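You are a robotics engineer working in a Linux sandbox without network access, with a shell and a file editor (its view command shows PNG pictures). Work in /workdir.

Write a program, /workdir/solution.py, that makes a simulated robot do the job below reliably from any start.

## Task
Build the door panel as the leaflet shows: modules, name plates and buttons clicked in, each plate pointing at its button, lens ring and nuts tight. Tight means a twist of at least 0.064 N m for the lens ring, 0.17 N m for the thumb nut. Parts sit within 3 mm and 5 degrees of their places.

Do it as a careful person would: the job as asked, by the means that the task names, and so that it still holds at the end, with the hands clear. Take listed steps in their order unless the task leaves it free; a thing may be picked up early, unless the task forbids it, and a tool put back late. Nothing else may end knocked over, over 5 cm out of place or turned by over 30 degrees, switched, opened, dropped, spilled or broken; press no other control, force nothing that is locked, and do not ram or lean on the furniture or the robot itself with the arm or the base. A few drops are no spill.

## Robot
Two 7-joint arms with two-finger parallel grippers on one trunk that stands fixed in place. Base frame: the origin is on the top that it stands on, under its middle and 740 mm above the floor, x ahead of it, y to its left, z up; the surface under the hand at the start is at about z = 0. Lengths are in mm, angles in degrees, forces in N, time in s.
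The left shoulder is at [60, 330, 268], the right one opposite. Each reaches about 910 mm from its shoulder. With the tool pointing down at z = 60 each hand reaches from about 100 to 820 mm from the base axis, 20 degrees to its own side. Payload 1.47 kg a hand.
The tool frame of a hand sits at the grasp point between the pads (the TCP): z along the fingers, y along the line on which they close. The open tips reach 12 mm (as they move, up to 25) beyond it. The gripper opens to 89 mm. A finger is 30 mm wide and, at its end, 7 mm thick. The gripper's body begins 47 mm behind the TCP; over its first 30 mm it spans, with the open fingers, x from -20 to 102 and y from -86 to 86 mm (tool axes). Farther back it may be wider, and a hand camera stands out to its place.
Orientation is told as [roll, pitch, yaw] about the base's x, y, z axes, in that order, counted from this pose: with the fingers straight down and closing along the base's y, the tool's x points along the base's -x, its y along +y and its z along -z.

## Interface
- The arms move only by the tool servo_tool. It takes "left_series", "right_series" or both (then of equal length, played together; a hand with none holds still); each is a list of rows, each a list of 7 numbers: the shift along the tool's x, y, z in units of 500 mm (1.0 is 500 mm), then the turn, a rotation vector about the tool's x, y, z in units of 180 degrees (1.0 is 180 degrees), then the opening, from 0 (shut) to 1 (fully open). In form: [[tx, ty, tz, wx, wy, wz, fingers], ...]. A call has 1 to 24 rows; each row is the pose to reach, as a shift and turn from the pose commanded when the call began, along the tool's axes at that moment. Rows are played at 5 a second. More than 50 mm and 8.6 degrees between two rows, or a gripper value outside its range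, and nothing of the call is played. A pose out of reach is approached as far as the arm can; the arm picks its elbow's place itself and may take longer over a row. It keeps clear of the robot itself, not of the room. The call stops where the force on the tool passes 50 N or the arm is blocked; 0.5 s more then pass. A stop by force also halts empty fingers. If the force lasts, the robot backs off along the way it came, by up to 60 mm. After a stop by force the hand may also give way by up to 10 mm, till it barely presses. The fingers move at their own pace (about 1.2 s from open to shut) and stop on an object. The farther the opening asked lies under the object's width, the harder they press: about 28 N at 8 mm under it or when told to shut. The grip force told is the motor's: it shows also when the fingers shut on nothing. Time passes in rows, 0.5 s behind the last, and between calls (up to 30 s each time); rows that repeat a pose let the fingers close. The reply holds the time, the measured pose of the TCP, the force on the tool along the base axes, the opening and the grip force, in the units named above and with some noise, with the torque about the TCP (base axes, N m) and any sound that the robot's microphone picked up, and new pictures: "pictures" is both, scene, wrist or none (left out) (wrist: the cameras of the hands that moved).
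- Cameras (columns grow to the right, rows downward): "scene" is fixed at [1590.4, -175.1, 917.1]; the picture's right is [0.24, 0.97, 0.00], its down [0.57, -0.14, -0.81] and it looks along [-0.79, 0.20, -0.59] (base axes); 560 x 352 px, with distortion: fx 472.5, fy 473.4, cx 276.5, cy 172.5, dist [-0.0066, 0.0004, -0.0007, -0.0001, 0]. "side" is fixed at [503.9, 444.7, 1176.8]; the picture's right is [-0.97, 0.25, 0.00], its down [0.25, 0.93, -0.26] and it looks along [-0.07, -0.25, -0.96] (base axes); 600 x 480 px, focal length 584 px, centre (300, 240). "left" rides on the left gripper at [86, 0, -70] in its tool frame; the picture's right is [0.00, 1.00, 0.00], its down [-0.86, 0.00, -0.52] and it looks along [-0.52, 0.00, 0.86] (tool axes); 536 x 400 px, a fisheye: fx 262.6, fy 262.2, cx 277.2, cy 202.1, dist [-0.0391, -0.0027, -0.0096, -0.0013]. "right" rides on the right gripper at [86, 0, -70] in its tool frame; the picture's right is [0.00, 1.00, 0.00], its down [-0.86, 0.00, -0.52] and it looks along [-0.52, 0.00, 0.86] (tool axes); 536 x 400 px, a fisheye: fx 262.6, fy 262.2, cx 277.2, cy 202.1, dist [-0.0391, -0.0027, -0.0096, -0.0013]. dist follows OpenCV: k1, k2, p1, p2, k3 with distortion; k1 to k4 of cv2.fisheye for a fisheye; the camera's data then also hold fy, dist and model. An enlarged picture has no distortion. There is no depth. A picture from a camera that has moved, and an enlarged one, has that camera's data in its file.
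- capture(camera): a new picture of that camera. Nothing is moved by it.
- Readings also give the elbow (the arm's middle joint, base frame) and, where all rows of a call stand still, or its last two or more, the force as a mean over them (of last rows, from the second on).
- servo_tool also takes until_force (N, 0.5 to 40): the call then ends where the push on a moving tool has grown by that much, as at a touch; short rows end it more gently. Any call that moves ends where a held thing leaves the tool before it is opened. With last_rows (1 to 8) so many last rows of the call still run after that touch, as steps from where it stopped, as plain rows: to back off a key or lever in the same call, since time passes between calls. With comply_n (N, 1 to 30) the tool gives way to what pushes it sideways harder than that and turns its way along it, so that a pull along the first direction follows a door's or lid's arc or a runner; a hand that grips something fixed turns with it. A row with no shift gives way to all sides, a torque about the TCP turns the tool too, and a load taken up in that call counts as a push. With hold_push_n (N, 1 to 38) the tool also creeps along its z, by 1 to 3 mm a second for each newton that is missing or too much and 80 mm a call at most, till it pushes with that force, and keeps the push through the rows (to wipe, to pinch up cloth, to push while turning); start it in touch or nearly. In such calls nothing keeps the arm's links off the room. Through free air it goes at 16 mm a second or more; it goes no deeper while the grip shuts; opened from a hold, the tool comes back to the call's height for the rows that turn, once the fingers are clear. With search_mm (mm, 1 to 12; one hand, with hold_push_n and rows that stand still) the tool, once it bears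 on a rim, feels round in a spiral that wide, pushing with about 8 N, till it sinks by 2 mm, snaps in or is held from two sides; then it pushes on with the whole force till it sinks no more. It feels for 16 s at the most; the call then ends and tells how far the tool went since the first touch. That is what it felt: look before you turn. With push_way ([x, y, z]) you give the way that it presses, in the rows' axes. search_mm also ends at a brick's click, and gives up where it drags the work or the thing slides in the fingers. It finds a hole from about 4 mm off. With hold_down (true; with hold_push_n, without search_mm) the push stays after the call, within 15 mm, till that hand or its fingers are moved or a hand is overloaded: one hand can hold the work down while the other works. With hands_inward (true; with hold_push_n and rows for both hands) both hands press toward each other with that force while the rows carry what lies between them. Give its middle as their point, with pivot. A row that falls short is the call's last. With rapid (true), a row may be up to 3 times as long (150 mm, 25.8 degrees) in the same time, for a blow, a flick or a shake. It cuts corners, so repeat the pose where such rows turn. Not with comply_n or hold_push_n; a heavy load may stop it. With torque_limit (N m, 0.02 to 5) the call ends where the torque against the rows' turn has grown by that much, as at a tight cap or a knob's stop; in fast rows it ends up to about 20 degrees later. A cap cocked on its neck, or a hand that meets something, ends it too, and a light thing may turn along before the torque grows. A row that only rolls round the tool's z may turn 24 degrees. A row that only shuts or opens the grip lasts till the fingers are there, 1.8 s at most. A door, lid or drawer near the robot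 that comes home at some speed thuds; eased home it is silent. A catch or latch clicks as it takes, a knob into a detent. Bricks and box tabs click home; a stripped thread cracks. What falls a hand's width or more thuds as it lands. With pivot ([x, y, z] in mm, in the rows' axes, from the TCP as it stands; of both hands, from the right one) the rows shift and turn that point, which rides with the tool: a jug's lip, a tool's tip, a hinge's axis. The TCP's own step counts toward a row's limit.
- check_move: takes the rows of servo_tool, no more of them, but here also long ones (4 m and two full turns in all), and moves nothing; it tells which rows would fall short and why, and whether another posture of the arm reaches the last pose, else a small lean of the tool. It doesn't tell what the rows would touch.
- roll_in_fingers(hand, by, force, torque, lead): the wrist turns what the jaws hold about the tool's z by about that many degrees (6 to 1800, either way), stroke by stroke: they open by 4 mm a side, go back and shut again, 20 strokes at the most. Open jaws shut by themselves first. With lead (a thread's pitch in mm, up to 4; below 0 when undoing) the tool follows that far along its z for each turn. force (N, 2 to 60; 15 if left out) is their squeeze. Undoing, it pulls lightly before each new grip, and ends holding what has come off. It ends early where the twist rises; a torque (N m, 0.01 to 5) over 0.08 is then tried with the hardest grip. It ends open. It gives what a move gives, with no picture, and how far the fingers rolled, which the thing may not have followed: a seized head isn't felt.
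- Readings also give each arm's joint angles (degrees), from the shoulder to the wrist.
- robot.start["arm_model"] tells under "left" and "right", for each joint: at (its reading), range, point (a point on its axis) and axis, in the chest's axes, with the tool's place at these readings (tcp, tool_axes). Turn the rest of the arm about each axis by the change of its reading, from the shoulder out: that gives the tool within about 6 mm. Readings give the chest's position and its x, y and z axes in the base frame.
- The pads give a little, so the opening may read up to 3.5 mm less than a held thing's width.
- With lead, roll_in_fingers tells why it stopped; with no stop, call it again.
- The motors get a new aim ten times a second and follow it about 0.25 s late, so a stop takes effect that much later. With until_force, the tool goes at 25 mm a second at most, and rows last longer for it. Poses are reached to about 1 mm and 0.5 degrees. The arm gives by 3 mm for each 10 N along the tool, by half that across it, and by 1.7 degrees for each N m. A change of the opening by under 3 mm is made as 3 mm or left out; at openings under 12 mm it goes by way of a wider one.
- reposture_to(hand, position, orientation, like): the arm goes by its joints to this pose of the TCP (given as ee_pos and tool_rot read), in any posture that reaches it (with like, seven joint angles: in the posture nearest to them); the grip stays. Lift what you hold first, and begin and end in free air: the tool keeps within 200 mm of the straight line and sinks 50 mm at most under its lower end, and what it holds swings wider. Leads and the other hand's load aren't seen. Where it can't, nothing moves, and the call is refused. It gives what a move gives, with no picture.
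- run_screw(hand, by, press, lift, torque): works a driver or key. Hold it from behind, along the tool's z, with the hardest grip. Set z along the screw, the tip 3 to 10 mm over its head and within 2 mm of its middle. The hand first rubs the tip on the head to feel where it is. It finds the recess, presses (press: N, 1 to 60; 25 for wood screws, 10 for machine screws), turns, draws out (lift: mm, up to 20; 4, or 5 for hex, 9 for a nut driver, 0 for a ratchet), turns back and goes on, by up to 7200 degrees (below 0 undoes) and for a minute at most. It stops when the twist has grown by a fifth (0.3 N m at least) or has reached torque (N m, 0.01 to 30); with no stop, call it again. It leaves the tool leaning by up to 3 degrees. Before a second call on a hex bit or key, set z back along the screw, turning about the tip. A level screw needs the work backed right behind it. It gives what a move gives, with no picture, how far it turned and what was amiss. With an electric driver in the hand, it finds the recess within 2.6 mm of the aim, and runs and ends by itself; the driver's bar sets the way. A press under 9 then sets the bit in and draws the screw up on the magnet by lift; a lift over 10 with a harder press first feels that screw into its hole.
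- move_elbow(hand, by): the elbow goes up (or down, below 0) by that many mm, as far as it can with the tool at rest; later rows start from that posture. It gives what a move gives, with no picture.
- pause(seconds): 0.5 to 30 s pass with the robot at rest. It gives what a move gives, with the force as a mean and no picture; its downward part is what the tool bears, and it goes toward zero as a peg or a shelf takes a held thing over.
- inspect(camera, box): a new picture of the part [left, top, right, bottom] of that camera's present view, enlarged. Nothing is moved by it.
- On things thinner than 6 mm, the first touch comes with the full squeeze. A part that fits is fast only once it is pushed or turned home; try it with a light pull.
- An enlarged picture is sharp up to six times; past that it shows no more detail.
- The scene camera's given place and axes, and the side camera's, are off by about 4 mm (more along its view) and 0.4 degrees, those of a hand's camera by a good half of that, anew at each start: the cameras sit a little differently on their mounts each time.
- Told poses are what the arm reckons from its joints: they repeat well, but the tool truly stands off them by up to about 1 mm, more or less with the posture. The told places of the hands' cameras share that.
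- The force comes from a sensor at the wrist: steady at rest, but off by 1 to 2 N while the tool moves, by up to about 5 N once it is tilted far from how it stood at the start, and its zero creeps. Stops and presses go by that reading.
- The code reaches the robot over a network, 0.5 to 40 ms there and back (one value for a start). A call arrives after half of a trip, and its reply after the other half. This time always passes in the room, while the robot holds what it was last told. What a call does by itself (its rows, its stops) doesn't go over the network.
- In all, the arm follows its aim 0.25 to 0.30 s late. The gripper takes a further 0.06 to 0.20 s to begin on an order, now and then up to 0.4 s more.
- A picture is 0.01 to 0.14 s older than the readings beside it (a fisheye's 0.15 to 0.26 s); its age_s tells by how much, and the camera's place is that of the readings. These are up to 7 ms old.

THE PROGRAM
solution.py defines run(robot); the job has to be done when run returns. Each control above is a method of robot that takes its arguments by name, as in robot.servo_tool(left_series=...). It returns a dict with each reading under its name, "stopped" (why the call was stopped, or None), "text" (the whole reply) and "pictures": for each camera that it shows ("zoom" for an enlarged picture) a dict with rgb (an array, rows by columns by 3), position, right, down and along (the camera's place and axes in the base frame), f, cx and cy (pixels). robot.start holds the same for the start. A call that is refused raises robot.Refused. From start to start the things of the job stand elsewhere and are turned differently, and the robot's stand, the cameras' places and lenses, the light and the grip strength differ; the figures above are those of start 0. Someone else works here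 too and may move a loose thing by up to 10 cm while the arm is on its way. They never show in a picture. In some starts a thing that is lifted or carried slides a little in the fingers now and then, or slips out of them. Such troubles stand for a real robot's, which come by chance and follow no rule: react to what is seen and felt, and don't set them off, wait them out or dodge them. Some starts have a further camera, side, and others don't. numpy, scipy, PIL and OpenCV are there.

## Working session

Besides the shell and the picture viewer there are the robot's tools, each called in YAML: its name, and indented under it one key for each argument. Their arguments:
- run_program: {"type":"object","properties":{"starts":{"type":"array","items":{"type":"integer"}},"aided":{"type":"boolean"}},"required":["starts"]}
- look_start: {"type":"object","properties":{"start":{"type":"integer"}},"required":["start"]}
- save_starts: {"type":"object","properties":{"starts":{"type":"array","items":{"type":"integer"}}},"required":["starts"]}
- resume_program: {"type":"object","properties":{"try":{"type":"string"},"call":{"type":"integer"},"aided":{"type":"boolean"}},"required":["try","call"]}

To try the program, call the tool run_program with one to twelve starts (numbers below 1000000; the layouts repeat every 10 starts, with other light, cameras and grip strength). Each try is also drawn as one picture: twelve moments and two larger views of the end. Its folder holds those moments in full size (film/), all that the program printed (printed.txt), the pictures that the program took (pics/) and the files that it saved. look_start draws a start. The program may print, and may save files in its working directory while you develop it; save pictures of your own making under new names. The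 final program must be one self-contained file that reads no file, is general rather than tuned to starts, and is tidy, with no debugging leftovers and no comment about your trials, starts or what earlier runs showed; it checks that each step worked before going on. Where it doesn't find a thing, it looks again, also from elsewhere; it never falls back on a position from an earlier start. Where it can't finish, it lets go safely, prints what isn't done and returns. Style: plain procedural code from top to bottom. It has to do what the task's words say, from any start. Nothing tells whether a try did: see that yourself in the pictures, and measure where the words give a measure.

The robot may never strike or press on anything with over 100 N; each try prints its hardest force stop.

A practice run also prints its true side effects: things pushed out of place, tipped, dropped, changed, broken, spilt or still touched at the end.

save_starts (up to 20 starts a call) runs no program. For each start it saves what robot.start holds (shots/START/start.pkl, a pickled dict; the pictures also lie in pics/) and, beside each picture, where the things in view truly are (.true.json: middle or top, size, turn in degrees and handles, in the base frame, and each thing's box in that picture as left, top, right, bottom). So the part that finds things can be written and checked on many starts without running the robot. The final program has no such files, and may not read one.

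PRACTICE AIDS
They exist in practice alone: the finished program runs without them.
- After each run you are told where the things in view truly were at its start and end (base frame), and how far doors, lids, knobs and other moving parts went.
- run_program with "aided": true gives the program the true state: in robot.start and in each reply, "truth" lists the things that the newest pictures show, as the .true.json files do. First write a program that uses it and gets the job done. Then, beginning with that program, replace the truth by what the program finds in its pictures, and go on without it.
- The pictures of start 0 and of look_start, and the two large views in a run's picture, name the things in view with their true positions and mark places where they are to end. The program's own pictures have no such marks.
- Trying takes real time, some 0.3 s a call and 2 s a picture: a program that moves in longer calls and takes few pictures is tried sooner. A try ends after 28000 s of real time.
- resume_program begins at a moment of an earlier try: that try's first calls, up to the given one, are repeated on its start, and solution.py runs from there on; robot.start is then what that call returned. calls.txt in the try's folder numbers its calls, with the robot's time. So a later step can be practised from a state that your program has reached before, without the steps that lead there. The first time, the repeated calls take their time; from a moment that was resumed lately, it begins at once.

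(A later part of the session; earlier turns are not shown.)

```bash
cd /workdir && cat src/i_plan.py src/a_base.py
```

```text
# ---------------------------------------------------------------- planning how to hold a part
# A pinch is a box in the part's frame, the axis across which the fingers close on it, the depth
# to which the pads should cover it, and a cost. A hold is the tool's pose in the part's frame.

PINCHES = {kind: [(limits, 1, 9, 0), (limits, 0, 9, 0)] for kind, half in (("camera", 25.9), ("speaker", 22), ("reader", 18))
           for limits in [(-half, half, -27, 27, 0, 29.4)]} | dict(
    plate=[((-9, 9, -15, 8, 0, 15), 0, 6, 0), ((-2, 2, -15, 15, 0, 15), 1, 8, 3), ((-9, 9, -15, 8, 0, 15), 2, 8, 1)],
    block=[((-16, 16, -28, 28, 0, 20), 0, 7, 0), ((-25, 16, -42, 42, 0, 20), 1, 7, 4)],
    rail=[((-70, 70, 4, 7, 11, 30), 1, 12, 0), *(((x - 42, x + 42, -7, 7, 0, 10.2), 2, 8, 0) for x in (-85, 0, 85))],
    ring=[((-1, 1, -14.5, 14.5, 0, 11), 1, 8, 0)], button=[((-1, 1, -8, 8, 0.5, 15), 1, 7, 0)],
    nut=[((-1, 1, -11.5, 11.5, 4.8, 14.9), 1, 9, 0)])
STEEPEST = 62


def opening_for(width, extra):
    return int(np.clip(round(width + extra), 7 + extra, FULL_GAP))


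def pinch_groups(pinch, middle, sides=(1, -1)):
    """The holds of a pinch, in groups that differ only in where the pads lie: width, holds, and a cost for each."""
    (limits, axis, depth, extra), groups = pinch, []
    for side, angle in product(sides, range(0, 360, 15)):
        low, high = np.reshape(limits, (3, 2)).T
        width, across, lines = high[axis] - low[axis], side * np.eye(3)[axis], np.linspace(low, high, 41)[1::2].T
        lines[axis] = (low + high)[axis] / 2
        face = np.stack(np.meshgrid(*(np.unique(line) for line in lines)), -1).reshape(-1, 3)
        ahead = apply(pose(turn=angle * across), -UP if axis < 2 else vec(0, 1, 0))
        frame = pose_of_axes(np.cross(across, ahead), across, ahead, face.mean(0))
        x, _, z = apply(inverse(frame), face).T
        asides = np.linspace(-1, 1, 9) * np.clip(np.abs(x).max(), 12, 48)
        aside, tip = np.array(list(product(asides, z.min() + vec(3.5, 4.5, 5.5, 7, 8.5, 10, 12, 15, 19, 24)))).T
        covered = (np.abs(x - aside[:, None]) < 13.5) & (z < tip[:, None]) & (z > tip[:, None] - 30)
        spans = np.delete(high - low, axis)
        cover = covered.mean(1) * spans.prod() / (depth * min(spans[0], 27))
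        pressed = covered @ face / np.maximum(covered.sum(1), 1)[:, None]
        cost = extra + 5 * np.maximum(1 - cover, 0) ** 1.5 + np.abs(aside) / 12 + length(pressed - middle) / 25
        holds, firm = frame @ pose(np.c_[aside, 0 * tip, tip - tip_reach(width)]), cover > 0.35
        groups.append(dict(width=round(width), holds=holds[firm], cost=cost[firm], frame=frame,
                           coaxial=((aside == 0) & (angle == 0))[firm]))
    return [group for group in groups if len(group["cost"])]


@lru_cache(maxsize=None)
def hold_groups(kind):
    sides = (1, -1) if PERIOD[kind] else (1,)
    return [group for pinch in PINCHES[kind] for group in pinch_groups(pinch, SHAPES[kind]["middle"], sides)]


def rough_groups(thing):
    """Holds across a part's outline as it lies, for where its faces can't be got at. They may turn it."""
    groups = []
    for frame in inverse(thing["pose"]) @ panel()["pose"] @ spin(np.arange(0, 180, 15)):
        corners = apply(inverse(frame), thing["form"]["corners"])
        low, high = corners.min(0), corners.max(0)
        if np.all((high - low)[:2] < (100, thing["form"]["size"].min() + 20)):
            pinch = (np.c_[low, high], 1, min(11, high[2] - low[2]), (high[1] - low[1]) / 10)
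            groups += [dict(group, holds=frame @ group["holds"], frame=frame @ group["frame"])
                       for group in pinch_groups(pinch, (low + high) / 2) if group["frame"][2, 2] < -0.9]
    return groups


def alike(kind, T):
    """The poses in which a part looks the same as in this one; a round part has its y level in the first."""
    return T @ spin(np.arange(0, 360, PERIOD[kind]) if PERIOD[kind] else np.arange(0, 360, 18) + heading(T[2]))


def backed(T, distance):
    return T @ pose((0, 0, -distance))


def hover(T):
    """Where the tool waits before it goes in to this pose, or after it has come out."""
    return lifted(backed(T, 30), 50)


def turn_costs(hand, groups, poses):
    """For each group of holds and each pose of the part, what the tool's lean and the arm's posture cost."""
    tools = poses @ np.array([group["holds"][np.argmin(group["cost"])] for group in groups])[:, None]
    lean = angle_between(tools[..., :3, 2], -UP)
    cost, fair = np.full(lean.shape, np.inf), lean < STEEPEST
    cost[fair] = (lean[fair] / 30) ** 2 + np.maximum(*(best_posture(hand, T)[1] for T in (tools[fair], hover(tools[fair]))))
    return cost


def room_costs(thing, group, T, extra, margin=0):
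    """For each hold of a group, what it costs to be close to other things while the part is in this pose."""
    narrow, wide = group["width"], opening_for(group["width"], extra)
    form, room = hand_shape(narrow, wide), np.full(len(group["holds"]), 4.0)
    free = clearance(hand_shape(min(narrow + 4, wide), wide), group["holds"], [dict(thing, pose=pose())], 4) > 0.9
    for tools in (backed(T @ group["holds"], distance) for distance in (0, 15, 30)):
        room[free] = np.minimum(room[free], clearance(form, tools[free], resting(thing), 4))
        free &= room > 0.6 + min(margin, 3)
    return np.where(free, 0.25 * (4 - room) ** 1.5, np.inf)


def reluctance(thing, hand, tools):
    """What it costs to use a hand that has been tried on this part, and more so if it is turned the same way."""
    return sum(0.7 + 3 * (length(turn_of(tools @ inverse(T))) < 25) for tried, T in thing["tried"] if tried == hand)


def plan_move(thing, goals, extras, worst, coaxial=False, hands=HANDS, rough=False):
    """The cheapest way for one hand to take a part and bring it to one of the goals, or None.

    extras are further costs of the goals. With coaxial, the tool's z must lie on the part's axis.
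    """
    groups = [group for group in hold_groups(thing["kind"]) if group["coaxial"].any() or not coaxial]
    starts, choices, best = alike(thing["kind"], thing["pose"]), [], None
    if rough:
        groups, starts = rough_groups(thing), thing["pose"][None]
    for hand in hands if groups else ():
        frames = starts @ np.array([group["frame"] for group in groups])[:, None]
        taking = turn_costs(hand, groups, starts) + reluctance(thing, hand, frames)
        useful = np.flatnonzero(taking.min(1) < worst)
        if len(useful):
            setting = turn_costs(hand, [groups[k] for k in useful], goals) + extras
            total = taking[useful, :, None] + setting[:, None] + [[[groups[k]["cost"].min()]] for k in useful]
            choices += [(total[k, i, j], hand, useful[k], i, j) for k, i, j in np.argwhere(total < worst)]
    at_start = lru_cache(maxsize=None)(lambda k, i: room_costs(thing, groups[k], starts[i], 10, thing["margin"]))
    at_goal = lru_cache(maxsize=None)(lambda k, j: room_costs(thing, groups[k], goals[j], 6))
    for least, hand, k, i, j in sorted(choices):
        if least > (best["cost"] - 0.7 if best else worst) or at_start.cache_info().misses + at_goal.cache_info().misses > 500:
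            break
        cost = least - groups[k]["cost"].min() + np.where(groups[k]["coaxial"] | (not coaxial), groups[k]["cost"], np.inf)
        cost = cost + at_start(k, i)
        cost = cost + at_goal(k, j) if cost.min() < worst else cost
        if cost.min() < (best["cost"] if best else worst):
            best = dict(cost=cost.min(), thing=thing, hand=hand, width=groups[k]["width"], start=starts[i], goal=goals[j],
                        hold=groups[k]["holds"][np.argmin(cost)], rough=rough)
    return best


def cheapest(plans):
    return min(filter(None, plans), key=lambda plan: plan["cost"], default=None)


def rest_of(thing):
    """How far, in degrees, the way that a part lies is from upright."""
    tilts = angle_between(np.array(RESTS[thing["kind"]], float), UP)
    return tilts[np.argmin(np.abs(tilts - angle_between(thing["pose"][:3, 2], UP)))]


def righting_costs(form, poses):
    """What it will cost to take a part from each pose, with the tool leaning toward the part's own top."""
    tops = poses[:, :3, 2]
    tools = pose(apply(poses, form["middle"]), 45 * np.cross(UP, tops)) @ spin(heading(tops))
    return np.minimum(8, np.min([best_posture(hand, tools @ spin(turn) @ DOWN)[1] for hand in HANDS for turn in (0, 180)], 0))


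def spare_poses(thing, tilt):
    """Poses to put a part down in at a few free and handy spots, at most this far from upright, and their costs."""
    form, reach = thing["form"], min(length(thing["form"]["size"][:2]) / 2, 50)
    spots = np.array(list(product(range(-320, 321, 40), range(-215, 0, 25), [0])), float)
    spots = spots[np.abs(mat_rim(spots)) > reach + 4]
    spots = panel()["pose"] @ pose(spots - MAT_TOP * (mat_rim(spots) > 0)[:, None] * UP)
    costs = length(spots[:, :3, 3] - 0.6 * centre(panel()) - 0.4 * centre(thing)) / 200
    costs -= clearance(shape([cylinder(0, 0, reach, 1, 30, 15)]), spots, screens(thing), 50) / 15
    costs += sum(9 * (length((spots - T)[:, :2, 3]) < 70) for hand, T in thing["tried"] if not hand)  # found occupied
    spare, poses, extras = 9 * (tilt < rest_of(thing)), [], []  # turning a part over needs room below it
    for _ in range(3):
        k = np.argmin(costs)
        for up, yaw in product(RESTS[thing["kind"]], range(0, 360, 20)):
            if angle_between(vec(*up), UP) < tilt + 1:
                poses.append(spots[k] @ lying(form, up, yaw, spare))
                extras.append(costs[k] / 2 + angle_between(vec(*up), UP) / 15)
        costs[length(spots[:, :3, 3] - spots[k, :3, 3]) < 110] = np.inf
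    poses = np.array(poses)
    extras += righting_costs(form, poses) * (np.abs(poses[:, 2, 2]) < 0.7)
    rims = mat_rim(apply(inverse(panel()["pose"]) @ poses, form["corners"]))
    free = (clearance(form, poses, screens(thing)) > 10) & ((rims.max(1) < 0) | (rims.min(1) > 3))
    same = np.abs(inverse(thing["pose"]) @ poses - pose()).dot((60, 60, 60, 1)).max(1) < 80
    return poses[free], (extras - extras.min() + 4 * same)[free]


def plan_set_down(thing):
    """A move that leaves a part more upright, or else at a handier spot; or None."""
    rest = rest_of(thing)
    for tilt, rough in sorted({(max(rest - 40, 0), False), (rest, False), (rest, True)}):
        plan = plan_move(thing, *spare_poses(thing, tilt), 18 + tilt / 15, rough=rough)
        if plan:
            return plan
    return None


def neighbours(thing, within=15):
    """The loose parts that lie close to a part."""
    return [other for other in resting(thing, panel()) if other["kind"] in RESTS and not other["done"]
            and clearance(thing["form"], thing["pose"][None], [other])[0] < within]


def plan_drag(thing):
    """The hand and the tool poses between which its shut fingers, set on a part, drag it into the open; or None."""
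    fingers, form, corners = hand_shape(0, 0), thing["form"], corners_of(thing)
    top = top_of(corners)[corners[:, 2] > corners[:, 2].max() - 2].mean(0) - UP
    way, lean, turn = np.array(list(product(range(0, 360, 30), (12, 24, 36), range(0, 360, 30))), float).T
    starts = spin(way) @ pose(turn=np.outer(lean, (0, 1, 0))) @ spin(turn) @ DOWN
    tips = apply(starts, fingers["corners"])
    lowest = tips[..., 2:] < tips[..., 2:].min(1, keepdims=True) + 1
    starts, shifts = pose(top - np.sum(tips * lowest, 1) / lowest.sum(1)) @ starts, pose(60 * spin(way)[:, :3, 0])
    ends, dragged = shifts @ starts, shifts @ thing["pose"]
    room = np.min([clearance(fingers, T, resting(thing), 12) for T in (backed(starts, 30), starts, (starts + ends) / 2, ends)], 0)
    cost = (lean / 20 + (turn % 90 > 0) + length(dragged[:, :3, 3] - centre(panel())) / 40 - room / 3
            - clearance(form, dragged, screens(thing), 70) / 8
            - 14 * (shifts[:, :3, 3] @ thing["pose"][:3, 2] < -45))  # a pull toward its foot may stand a fallen part up
    free = np.flatnonzero((room > 2) & (clearance(form, lifted(dragged, 2), resting(thing)) > 0))
    plans = [(cost[k] + best_posture(hand, np.array([starts[k], ends[k]]))[1].max(), hand, k)
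             for k in sorted(free, key=cost.__getitem__)[:40] for hand in HANDS]
    least, hand, k = min(plans, default=(np.inf, None, None))
    return (hand, starts[k], ends[k]) if least < np.inf else None
"""Builds the door panel: modules, lens ring, name plates, buttons, rails, end blocks, thumb nuts.

The hand cameras find every part by fitting its edges in several pictures. Each part is then
taken by the hand that reaches it, measured again between the fingers, set in, pressed or screwed
home, and checked. Lengths are in mm, angles in degrees, poses are 4 x 4 matrices.
"""
import re
from contextlib import suppress
from functools import lru_cache
from itertools import combinations, product

import cv2
import numpy as np
from scipy import ndimage
from scipy.spatial.transform import Rotation


class Trouble(Exception):
    """A step did not go as planned."""


# ---------------------------------------------------------------- geometry
# Most of these take a stack of poses or points as well as a single one.

def vec(*values):
    return np.array(values, float)


def length(v):
    return np.linalg.norm(v, axis=-1)


def unit(v):
    return v / np.maximum(length(v), 1e-9)[..., None]


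def wrap(angle):
    return (angle + 180) % 360 - 180


def heading(v):
    return np.degrees(np.arctan2(v[..., 1], v[..., 0]))


def angle_between(a, b):
    return np.degrees(np.arccos(np.clip(np.sum(unit(a) * unit(b), -1), -1, 1)))


def pose(shift=(0, 0, 0), turn=(0, 0, 0)):
    """The pose with this origin and this rotation vector."""
    shift, turn = np.broadcast_arrays(np.asarray(shift, float), np.asarray(turn, float))
    T = np.zeros((*shift.shape[:-1], 4, 4))
    T[..., :3, :3] = Rotation.from_rotvec(np.radians(turn).reshape(-1, 3)).as_matrix().reshape(*shift.shape, 3)
    T[..., :3, 3], T[..., 3, 3] = shift, 1
    return T


def pose_of_axes(x, y, z, origin):
    T = np.eye(4)
    T[:3] = np.array([x, y, z, origin], float).T
    T[:3, :3] = Rotation.from_matrix(T[:3, :3]).as_matrix()
    return T


def spin(angle):
    return pose(turn=np.multiply.outer(angle, UP))


def lifted(T, height):
    return pose(np.multiply.outer(height, UP)) @ T


def inverse(T):
    return np.linalg.inv(T)


def apply(T, points):
    points = np.asarray(points, float)
    origin = T[..., :3, 3] if points.ndim == 1 else T[..., None, :3, 3]
    return points @ np.swapaxes(T[..., :3, :3], -1, -2) + origin


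def turn_of(T):
    return np.degrees(Rotation.from_matrix(T[..., :3, :3].reshape(-1, 3, 3)).as_rotvec()).reshape(*T.shape[:-2], 3)


def turn_onto(a, b):
    """The shortest rotation vector that brings direction a onto b."""
    return unit(np.cross(a, b + vec(0, 1e-7, 0))) * angle_between(a, b)[..., None]


def turned_about(T, point, turn):
    return pose(point, turn) @ pose(-np.asarray(point)) @ T


UP = vec(0, 0, 1)
DOWN = pose(turn=(0, 180, 0))
```

```bash
cd /workdir && cat src/b_models.py src/c_fit.py
```

```text
# ---------------------------------------------------------------- shapes
# A body is a list of edge samples and a list of convex solids. An edge sample is a row: point,
# tangent, the normals of the two faces that meet there, polarity (1: brighter on the left,
# -1: darker, 0: unknown), whether it shows only as a contour, and weight.

def edge(a, b, normal, other, polarity=0, contour=0, weight=1.0, step=2.5):
    a, b = np.asarray(a, float), np.asarray(b, float)
    count = max(1, round(length(b - a) / step))
    return [[*(a + (b - a) * (k + 0.5) / count), *unit(b - a), *normal, *other, polarity, contour, weight]
            for k in range(count)]


def circle(x, y, z, radius, polarity=0, wall=False, facing=1, weight=1.0):
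    """A level circle: the rim of a cylinder's wall, or else a mark or a hole."""
    outs = spin(np.linspace(0, 360, max(12, round(2.8 * radius)), endpoint=False))[:, :3, 0]
    return [[*(vec(x, y, z) + radius * out), *np.cross(UP, out), *(facing * UP), *(out if wall else facing * UP),
             polarity, 0, weight] for out in outs]


def rectangle(x0, x1, y0, y1):
    return [(x0, y0), (x1, y0), (x1, y1), (x0, y1)]


def outline(corners, z, polarity=0, weight=1.0, step=2.5):
    return [row for a, b in zip(corners, corners[1:] + corners[:1])
            for row in edge((*a, z), (*b, z), UP, UP, polarity, 0, weight, step)]


def solid(corners, z0, z1):
    """A convex prism as its planes (normal, offset) and its corner points."""
    a = np.array([(*c, 0) for c in corners], float)
    normals = unit(np.cross(np.roll(a, -1, 0) - a, UP))
    planes = np.r_[np.c_[normals, np.sum(normals * a, 1)], [[0, 0, 1, z1], [0, 0, -1, -z0]]]
    return dict(planes=planes, corners=np.r_[a + z0 * UP, a + z1 * UP])


def prism(corners, z0, z1, bevel=0.0, step=2.5):
    body = solid(corners, z0, z1)
    rows, count, inset = [], len(corners), bevel / 2
    for k in range(count):
        a, b = vec(*corners[k], 0), vec(*corners[(k + 1) % count], 0)
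        normal, before = body["planes"][k, :3], body["planes"][(k - 1) % count, :3]
        for z, face in ((z1 - inset, UP), (z0 + inset, -UP)):
            shift = z * UP - inset * normal
            rows += edge(a + shift, b + shift, face, normal, step=step)
        a = a - inset * (normal + before)
        rows += edge(a + z0 * UP, a + z1 * UP, normal, before, step=step)
    return rows, [body]


def box(x0, x1, y0, y1, z0, z1, bevel=0.0, step=2.5):
    return prism(rectangle(x0, x1, y0, y1), z0, z1, bevel, step)


def post(x, y, radius, z0, z1):
    return solid([(x, y) + radius * out for out in spin(np.arange(0, 360, 30))[:, :2, 0]], z0, z1)


def cylinder(x, y, radius, z0, z1, step=2.5):
    rows = circle(x, y, z1, radius, wall=True) + circle(x, y, z0, radius, wall=True, facing=-1)
    outs = spin(np.arange(0, 361, 10))[:, :3, 0]
    for a, b in zip(outs, outs[1:]):
        foot = vec(x, y, 0) + radius * unit(a + b)
        rows += edge(foot + z0 * UP, foot + z1 * UP, a, b, contour=1, step=step)
    return rows, [post(x, y, radius, z0, z1)]


def moved(body, T):
    rows, R = np.array(body[0]), T[:3, :3]
    rows[:, :12] = np.c_[apply(T, rows[:, :3]), (rows[:, 3:12].reshape(-1, 3) @ R.T).reshape(-1, 9)]
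    return list(rows), [dict(corners=apply(T, s["corners"]), planes=np.c_[
        s["planes"][:, :3] @ R.T, s["planes"][:, 3] + s["planes"][:, :3] @ R.T @ T[:3, 3]]) for s in body[1]]


def shape(bodies, marks=(), extra=()):
    """Bodies joined, with marks that only show and extra solids that only take room."""
    solids = [s for _, group in bodies for s in group] + list(extra)
    rims = np.array([row for rows, _ in bodies for row in rows])
    corners = np.concatenate([s["corners"] for s in solids])
    low, high, cores = corners.min(0), corners.max(0), [s["corners"].mean(0) for s in solids]
    return dict(edges=np.array([*rims, *marks]), solids=solids, corners=corners, middle=(low + high) / 2,
                size=high - low, points=np.r_[corners, cores, rims[rims[:, 13] == 0, :3][::2]])


def distance(solids, points):
    """How far each point is from the solids, negative inside: exact for boxes, else rather less."""
    result = np.inf
    for s in solids:
        over = points @ s["planes"][:, :3].T - s["planes"][:, 3]
        far = over.max(-1)
        result = np.minimum(result, np.where(far > 0, length(np.maximum(over, 0)), far) if over.shape[-1] == 6 else far)
    return result


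def tip_reach(gap):
    """How far the finger tips reach beyond the TCP."""
    return np.interp(gap, (0, 15, 30, 50, 70, 89), (24.7, 25.6, 25.3, 23.3, 18.9, 12.6))


@lru_cache(maxsize=None)
def hand_shape(narrow, wide):
    """The room that a hand takes while its fingers go between two openings."""
    tip, bodies = tip_reach(narrow), []
    for side, (half, near, far, front, back) in product((-1, 1), FINGER):
        ys = sorted((side * (narrow / 2 + near), side * (wide / 2 + far)))
        bodies.append(box(-half, half, *ys, tip - back, tip - front, step=2.5 if front < 20 else 8))
    return shape(bodies + [box(*limits, step=10) for limits in HAND_BODY] + [prism(HAND_SECTION, -165, -80, step=10)])


def module_shape(half, bodies, marks):
    return shape([box(-half, half, -27, 27, 0, 29.4)] + bodies, marks)


FINGER = ((15.8, 0, 7, 0, 40), (8.5, 7, 14.5, 7, 40), (15, 3, 19, 40, 75), (10, 19, 28, 44, 52), (10, 19, 48, 52, 100))
HAND_BODY = ((-25, 30, -54, 54, -80, -47), (-56, -39, -17, 17, -123, -82), (39, 110, -16, 16, -125, -66))
HAND_SECTION = [(39, -32), (39, 32), (18, 54), (-18, 54), (-39, 32), (-39, -32), (-18, -54), (18, -54)]

MAT_TOP, PANEL_TOP = 8.0, 30.0
BAYS = {"camera": -101.0, "speaker": -49.0, "reader": -5.0}
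ROWS = {"white": 38.0, "yellow": 72.0, "green": 106.0}
PLATE_Y, BUTTON_Y, RAIL_Y, PIN_X, PIN_Y, STUD_X = -10.9, 17.1, 35.0, 90.0, 34.5, 144.0
PINS = list(product((-PIN_X, PIN_X), (-PIN_Y, PIN_Y)))
LABEL = solid(rectangle(-391, -300, -178, -165), -MAT_TOP, 10)  # print on the mat, which can pass for a part
FRAMES = [rectangle(x - 9.5, x + 9.5, PLATE_Y - 15.7, PLATE_Y + 15.7) for x in ROWS.values()]

SHAPES = {
    "camera": module_shape(25.9, [cylinder(0, 0, 9.5, 29.4, 35)], circle(0, 0, 36, 5.8, -1, weight=2) + [
        row for x, y in product((-19, 19), (-20, 20)) for row in circle(x, y, 30, 1.9, 1)]),
    "speaker": module_shape(22, [], [
        row for x in range(-15, 16, 5) for row in outline(rectangle(x - 1.1, x + 1.1, -19, 19), 30.3, -1, step=5)]),
    "reader": module_shape(18, [], [
        row for r in (3.9, 7.9, 11.9) for row in circle(0, 0, 30, r, -1) + circle(0, 0, 30, r + 1.2, 1)]),
    "ring": shape([cylinder(0, 0, 14.5, 0, 11)],
                  circle(0, 0, 11, 10.5, weight=1.5) + circle(0, 0, 0, 10.5, facing=-1, weight=1.5)),
    "plate": shape([box(-9, 9, -15, 15, 0, 5.9, 0.2), prism([(-9, -15), (9, -15), (9, 8), (0, 15), (-9, 8)], 5.9, 15)]),
    "button": shape([cylinder(0, 0, 7.95, 0.5, 15)],
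                    circle(0, 0, 16.1, 4.95) + circle(0, 0, 16.1, 5.9) + circle(0, 0, 16.1, 6.9, weight=0.5)),
    "rail": shape([box(-127, 127, -7, 7, 0, 10.2, 0.6, 5), box(-117, 117, 4, 7, 10.2, 30.1, 0.7, 5)],
                  [row for x in (-PIN_X, PIN_X) for row in circle(x, -0.5, 10, 3.25, -1, weight=3)
                   + circle(x, -0.5, 0, 3.25, 1, facing=-1, weight=3)]),
    "block": shape([box(-16, 16, -42, 42, 0, 20, 0.4), box(-25.2, -16, 29, 42, 10.3, 20, 0.3),
                    box(-25.2, -16, -42, -29, 10.3, 20, 0.3)],
                   circle(0, 0, 20, 3.7, -1, weight=2) + circle(0, 0, 0, 3.7, 1, facing=-1, weight=2)),
    "nut": shape([cylinder(0, 0, 11.5, 4.8, 14.9), cylinder(0, 0, 7.1, 0, 4.8)], circle(0, 0, 0, 3.2, 1, facing=-1),
                 [post(0, 0, 5, 14, 16)]),
    "panel": shape([box(-159.6, 159.6, -42.2, 42.2, 0, PANEL_TOP, 0.5, 4)],
                   outline(rectangle(-128.9, 128.9, -28.75, 28.75), PANEL_TOP, -1, step=4)
                   + [row for x in ROWS.values() for row in circle(x, BUTTON_Y, 36, 8.75, -1, weight=2)
                      + circle(x, BUTTON_Y, 36, 10.2, 1, weight=2)]
                   + [row for corners in FRAMES for row in outline(corners, 35.1, -1, 0.5)]
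                   + [row for x, y in PINS for row in circle(x, y, 38, 1.2, 1)]
                   + [row for x in (-STUD_X, STUD_X) for row in cylinder(x, 0, 2.95, 32, 58)[0] if row[13]],
                   [solid(rectangle(26, 118, -29, 28), PANEL_TOP, 35.3)]
                   + [solid(rectangle(x - 19, x + 19, -51, 51), 0, 16) for x in (-151, 151)]
                   + [post(x, y, 2.5, PANEL_TOP, 38) for x, y in PINS]
                   + [post(x, 0, 3, PANEL_TOP, 60) for x in (-STUD_X, STUD_X)]),
    "mat": shape([box(-400, 400, -185, 85, -MAT_TOP, 0, step=10)]),
    "leaflet": shape([box(-210, 210, 0, 302, -3, 0, step=8),
                      moved(box(-210, 210, 0, 190, -4, 0, step=8), pose((0, 0, -2), (-60, 0, 0)))],
                     outline(rectangle(8.8, 192.8, 21.8, 70.4), 0, -1, step=5)
                     + outline(rectangle(-201, 0, 8.8, 96.4), 0, weight=0.5, step=8)
                     + outline(rectangle(-101, 101, 96.4, 184.8), 0, weight=0.5, step=8)),
    "table": shape([box(-2000, 2000, -2000, 2000, -200, 0, step=4000)]),
    "trunk": shape([box(-130, 58, -27, 27, 60, 90, step=5), cylinder(0, 0, 50, 0, 60, 100),
                    moved(box(-17, 17, -18, 18, 0, 800, step=15), pose((-21, 0, 80), (0, -12, 0)))]),
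    "column": shape([cylinder(0, 0, 64, 0, 15, 100), cylinder(0, 0, 50, 15, 330, 400),
                     box(-115, -45, -30, 30, 0, 110, step=20)]),
}
# A rail's long edges look much the same either way round: its ends and holes have to tell.
SHAPES["rail"]["edges"][:, 14] = np.where(np.abs(SHAPES["rail"]["edges"][:, 3]) > 0.999, 0.3, 2.5)
SHAPES["station"] = shape([(SHAPES[kind]["edges"], SHAPES[kind]["solids"]) for kind in ("panel", "mat")])

# For each kind: the turn about its z after which it looks the same (0: round), and the directions
# in its frame that can point up when it lies on a top.
SIDES = [(1, 0, 0), (0, 1, 0)]
PERIOD = dict(camera=180, speaker=180, reader=180, ring=0, plate=360, button=0, rail=360, block=360, nut=0, panel=360)
RESTS = dict.fromkeys(BAYS, [UP, -UP] + SIDES) | dict(
    ring=[UP, SIDES[0]], button=[UP, -UP, SIDES[0]], nut=[UP, -UP, SIDES[0]], panel=[UP],
    plate=[UP, -UP, (-1, 0, 0)] + SIDES, block=[UP, -UP, (-1, 0, 0)] + SIDES, rail=[UP, (0, -1, 0), (0, 0.87, -0.49)])
LARGE, SMALL = (*BAYS, "rail", "block"), ("ring", "plate", "button", "nut")


# ---------------------------------------------------------------- fitting shapes to pictures
# A view is an enlarged hand picture with its lens data, the tool's pose and the
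# hand's name. MOUNT holds each camera's pose on its tool.

MOUNT = {}


def make_view(picture, hand, tool, gap):
    rgb = picture["rgb"].astype(np.float32)
    red, green, blue = rgb[..., 0], rgb[..., 1], rgb[..., 2]
    colour = cv2.GaussianBlur(np.dstack([(red + green + blue) / 3, 0.6 * (red - green),
                                         0.3 * (red + green) - 0.6 * blue]), (0, 0), 1.1)
    gx, gy = (cv2.Sobel(colour, cv2.CV_32F, *d, ksize=3) / 8 for d in ((1, 0), (0, 1)))
    grain = np.percentile(np.sqrt(np.sum(gx ** 2 + gy ** 2, 2))[::4, ::4], 25)
    fingers = hand_shape(round(gap), round(gap))["solids"][:2 * len(FINGER)]
    return dict(rgb=picture["rgb"], colour=colour, grain=grain, hand=hand, tool=tool, fingers=fingers, f=picture["f"],
                centre=vec(picture["cx"], picture["cy"]))


def eye(view):
    return view["tool"] @ MOUNT[view["hand"]]


def project(view, points):
    local = apply(inverse(eye(view)), points)
    return view["centre"] + view["f"] * local[..., :2] / np.maximum(local[..., 2:], 1)


def in_picture(view, pixels, margin=3):
    return np.all((pixels > margin) & (pixels < np.array(view["rgb"].shape[1::-1]) - 1 - margin), -1)


def sample(image, pixels):
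    flat = pixels.reshape(len(pixels), -1, 2).astype(np.float32)
    values = cv2.remap(image, flat, None, cv2.INTER_LINEAR, borderMode=cv2.BORDER_REPLICATE)
    return values.reshape(*pixels.shape[:-1], *image.shape[2:])


def hidden(solids, points, origin, shrink):
    """Whether the solids, shrunk a little, lie between the points and the origin."""
    result = np.zeros(len(points), bool)
    for s in solids:
        normals, offsets = s["planes"][:, :3], s["planes"][:, 3:]
        room, beyond = offsets - shrink - normals @ points.T, offsets - shrink - normals @ origin[:, None]
        share = room / (room - beyond + 1e-9)
        enter, leave = np.where(room < beyond, share, 0).max(0), np.where(room > beyond, share, 1).min(0)
        result |= np.maximum(enter, 0) < np.minimum(leave, 1)
    return result


def seen(view, points, others=()):
    """Whether points are in the picture and not behind the fingers or other things."""
    origin = eye(view)[:3, 3]
    visible = in_picture(view, project(view, points))
    for solids, T in [(view["fingers"], view["tool"]), *((o["form"]["solids"], o["pose"]) for o in others)]:
        back = inverse(T)
        visible[visible] &= ~hidden(solids, apply(back, points[visible]), apply(back, origin), 0.3)
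    return visible


def facing_edges(edges, origin, least):
    """The edge samples that lie on a face turned toward the origin, or on the contour."""
    sight = unit(origin - edges[:, :3])
    first, second = np.sum(sight * edges[:, 6:9], 1), np.sum(sight * edges[:, 9:12], 1)
    return edges[np.where(edges[:, 13] > 0, first * second < 0, np.maximum(first, second) > least)]


def visible_edges(form, T, view, others=()):
    origin = apply(inverse(T), eye(view)[:3, 3])
    edges = facing_edges(form["edges"], origin, 0.1)
    edges = edges[seen(view, apply(T, edges[:, :3]), others)]
    return edges[~hidden(form["solids"], edges[:, :3], origin, 0.5)]


def edge_profiles(edges, T, view, reach):
    """The strength (0 to 1) of the picture's edges across each edge sample, within reach mm."""
    points = apply(T, edges[:, :3])
    pixels = project(view, points)
    along = unit(project(view, points + 0.1 * edges[:, 3:6] @ T[:3, :3].T) - pixels)
    left = np.c_[along[:, 1], -along[:, 0]]
    scale = view["f"] / np.linalg.norm(points.mean(0) - eye(view)[:3, 3])
    span = max(reach * scale, 1.2)
    offsets = np.linspace(-1, 1, 2 * int(np.clip(1.5 * span, 4, 20)) + 1) * 1.5 * span
    grid = pixels[:, None] + offsets[:, None] * left[:, None]
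    slide = max(0.6 * scale, 1)
    behind, here, ahead = (sample(view["colour"], grid + k * slide * along[:, None]) for k in (-1, 0, 1))
    across = np.gradient(behind + here + ahead, axis=1) / (3 * (offsets[1] - offsets[0]))
    skew = (ahead - behind) / (2 * slide)
    strength = np.maximum(np.linalg.norm(across, axis=2) - 1.5 * np.linalg.norm(skew, axis=2) - view["grain"], 0)
    strength[edges[:, 12:13] * across[..., 0] < 0] = 0
    return points, left, offsets, span, strength


def nearest_edges(edges, T, view, reach):
    """For each edge sample, the offset in pixels to the likeliest edge and the trust in it."""
    points, left, offsets, span, strength = edge_profiles(edges, T, view, reach)
    before, here, after = strength[:, :-2], strength[:, 1:-1], strength[:, 2:]
    trust = here / (here + 1 + 1.5 * view["grain"]) * ((here >= before) & (here > after))
    merit = trust * np.exp(-0.5 * (offsets[1:-1] / span) ** 2)
    row, best = np.arange(len(edges)), np.argmax(merit, 1)
    a, b, c = before[row, best], here[row, best], after[row, best]
    offset = offsets[1:-1][best] + (offsets[1] - offsets[0]) * 0.5 * (c - a) / np.maximum(2 * b - a - c, 1e-6)
    return points, left, offset, span, trust[row, best]


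def edge_tally(form, T, views, others=(), tolerance=0.6):
    """How many of the shape's visible edge samples the views show beyond chance, and how many there are."""
    found = total = 0.0
    for view in views:
        edges = visible_edges(form, T, view, others)
        if len(edges):
            for shift, share in ((0, 0), 1), ((3.3, 3.3), -0.25), ((3.3, -3.3), -0.25):
                _, _, offset, span, trust = nearest_edges(edges, pose(tolerance * vec(*shift, 0)) @ T, view, tolerance)
                found += share * np.sum(edges[:, 14] * trust * np.exp(-0.5 * np.minimum(offset / span, 5) ** 2))
            total += np.sum(edges[:, 14])
    return found, total + 8


def edge_score(form, T, views, others=(), tolerance=0.6):
    """The share (0 to 1) of the shape's visible edges that the views show."""
    return np.divide(*edge_tally(form, T, views, others, tolerance))


def fit(form, start, views, slack, reaches, others=(), mount_of=None):
    """Moves a shape from its start pose until its edges lie on those in the views.

    slack is the likely error of the start: three shifts of the shape's middle and three turns,
    along the shape's own axes. reaches are the distances searched, round by round. With mount_of,
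    that hand's camera mount is fitted too.
    """
    T = start.copy()
    centre = pose(form["middle"])
    stiffness = 1 / np.r_[slack[:3], np.radians(slack[3:]), 2, 2, 2, np.radians([0.4] * 3)] ** 2
    mount_start = MOUNT[mount_of].copy() if mount_of else None
    for count, reach in enumerate(reaches):
        blocks, errors, weights = [], [], []
        if count % 3 == 0:
            visible = [visible_edges(form, T, view, others) for view in views]
        for view, edges in zip(views, visible):
            if len(edges) < 4:
                continue
            points, left, offset, span, trust = nearest_edges(edges, T, view, reach)
            E = eye(view)
            local = apply(inverse(E), points)
            pull = np.c_[left, -np.sum(left * local[:, :2], 1) / local[:, 2]]
            own = pull @ E[:3, :3].T @ T[:3, :3]
            block = np.c_[own, np.cross(edges[:, :3] - form["middle"], own), -pull, -np.cross(local, pull)]
            blocks.append(block * np.repeat((1, view["hand"] == mount_of), 6))
            errors.append(offset * local[:, 2] / view["f"])
            weights.append(trust * edges[:, 14])
        if not blocks:
            break
        J, error, weight = np.concatenate(blocks), np.concatenate(errors), np.concatenate(weights)
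        drifts = [inverse(start @ centre) @ T @ centre, inverse(mount_start) @ MOUNT[mount_of] if mount_of else pose()]
        drift = np.concatenate([np.r_[d[:3, 3], np.radians(turn_of(d))] for d in drifts])
        step = np.zeros(12)
        for width in (reach, reach / 2, reach / 3, reach / 3):
            w = weight / (1 + ((error - J @ step) / width) ** 2) ** 2 / (0.6 + reach) ** 2
            step = np.linalg.solve(J.T @ (J * w[:, None]) + np.diag(stiffness), J.T @ (w * error) - stiffness * drift)
        T = T @ centre @ pose(step[:3], np.degrees(step[3:6])) @ inverse(centre)
        if mount_of:
            MOUNT[mount_of] = MOUNT[mount_of] @ pose(step[6:9], np.degrees(step[9:]))
    return T
```

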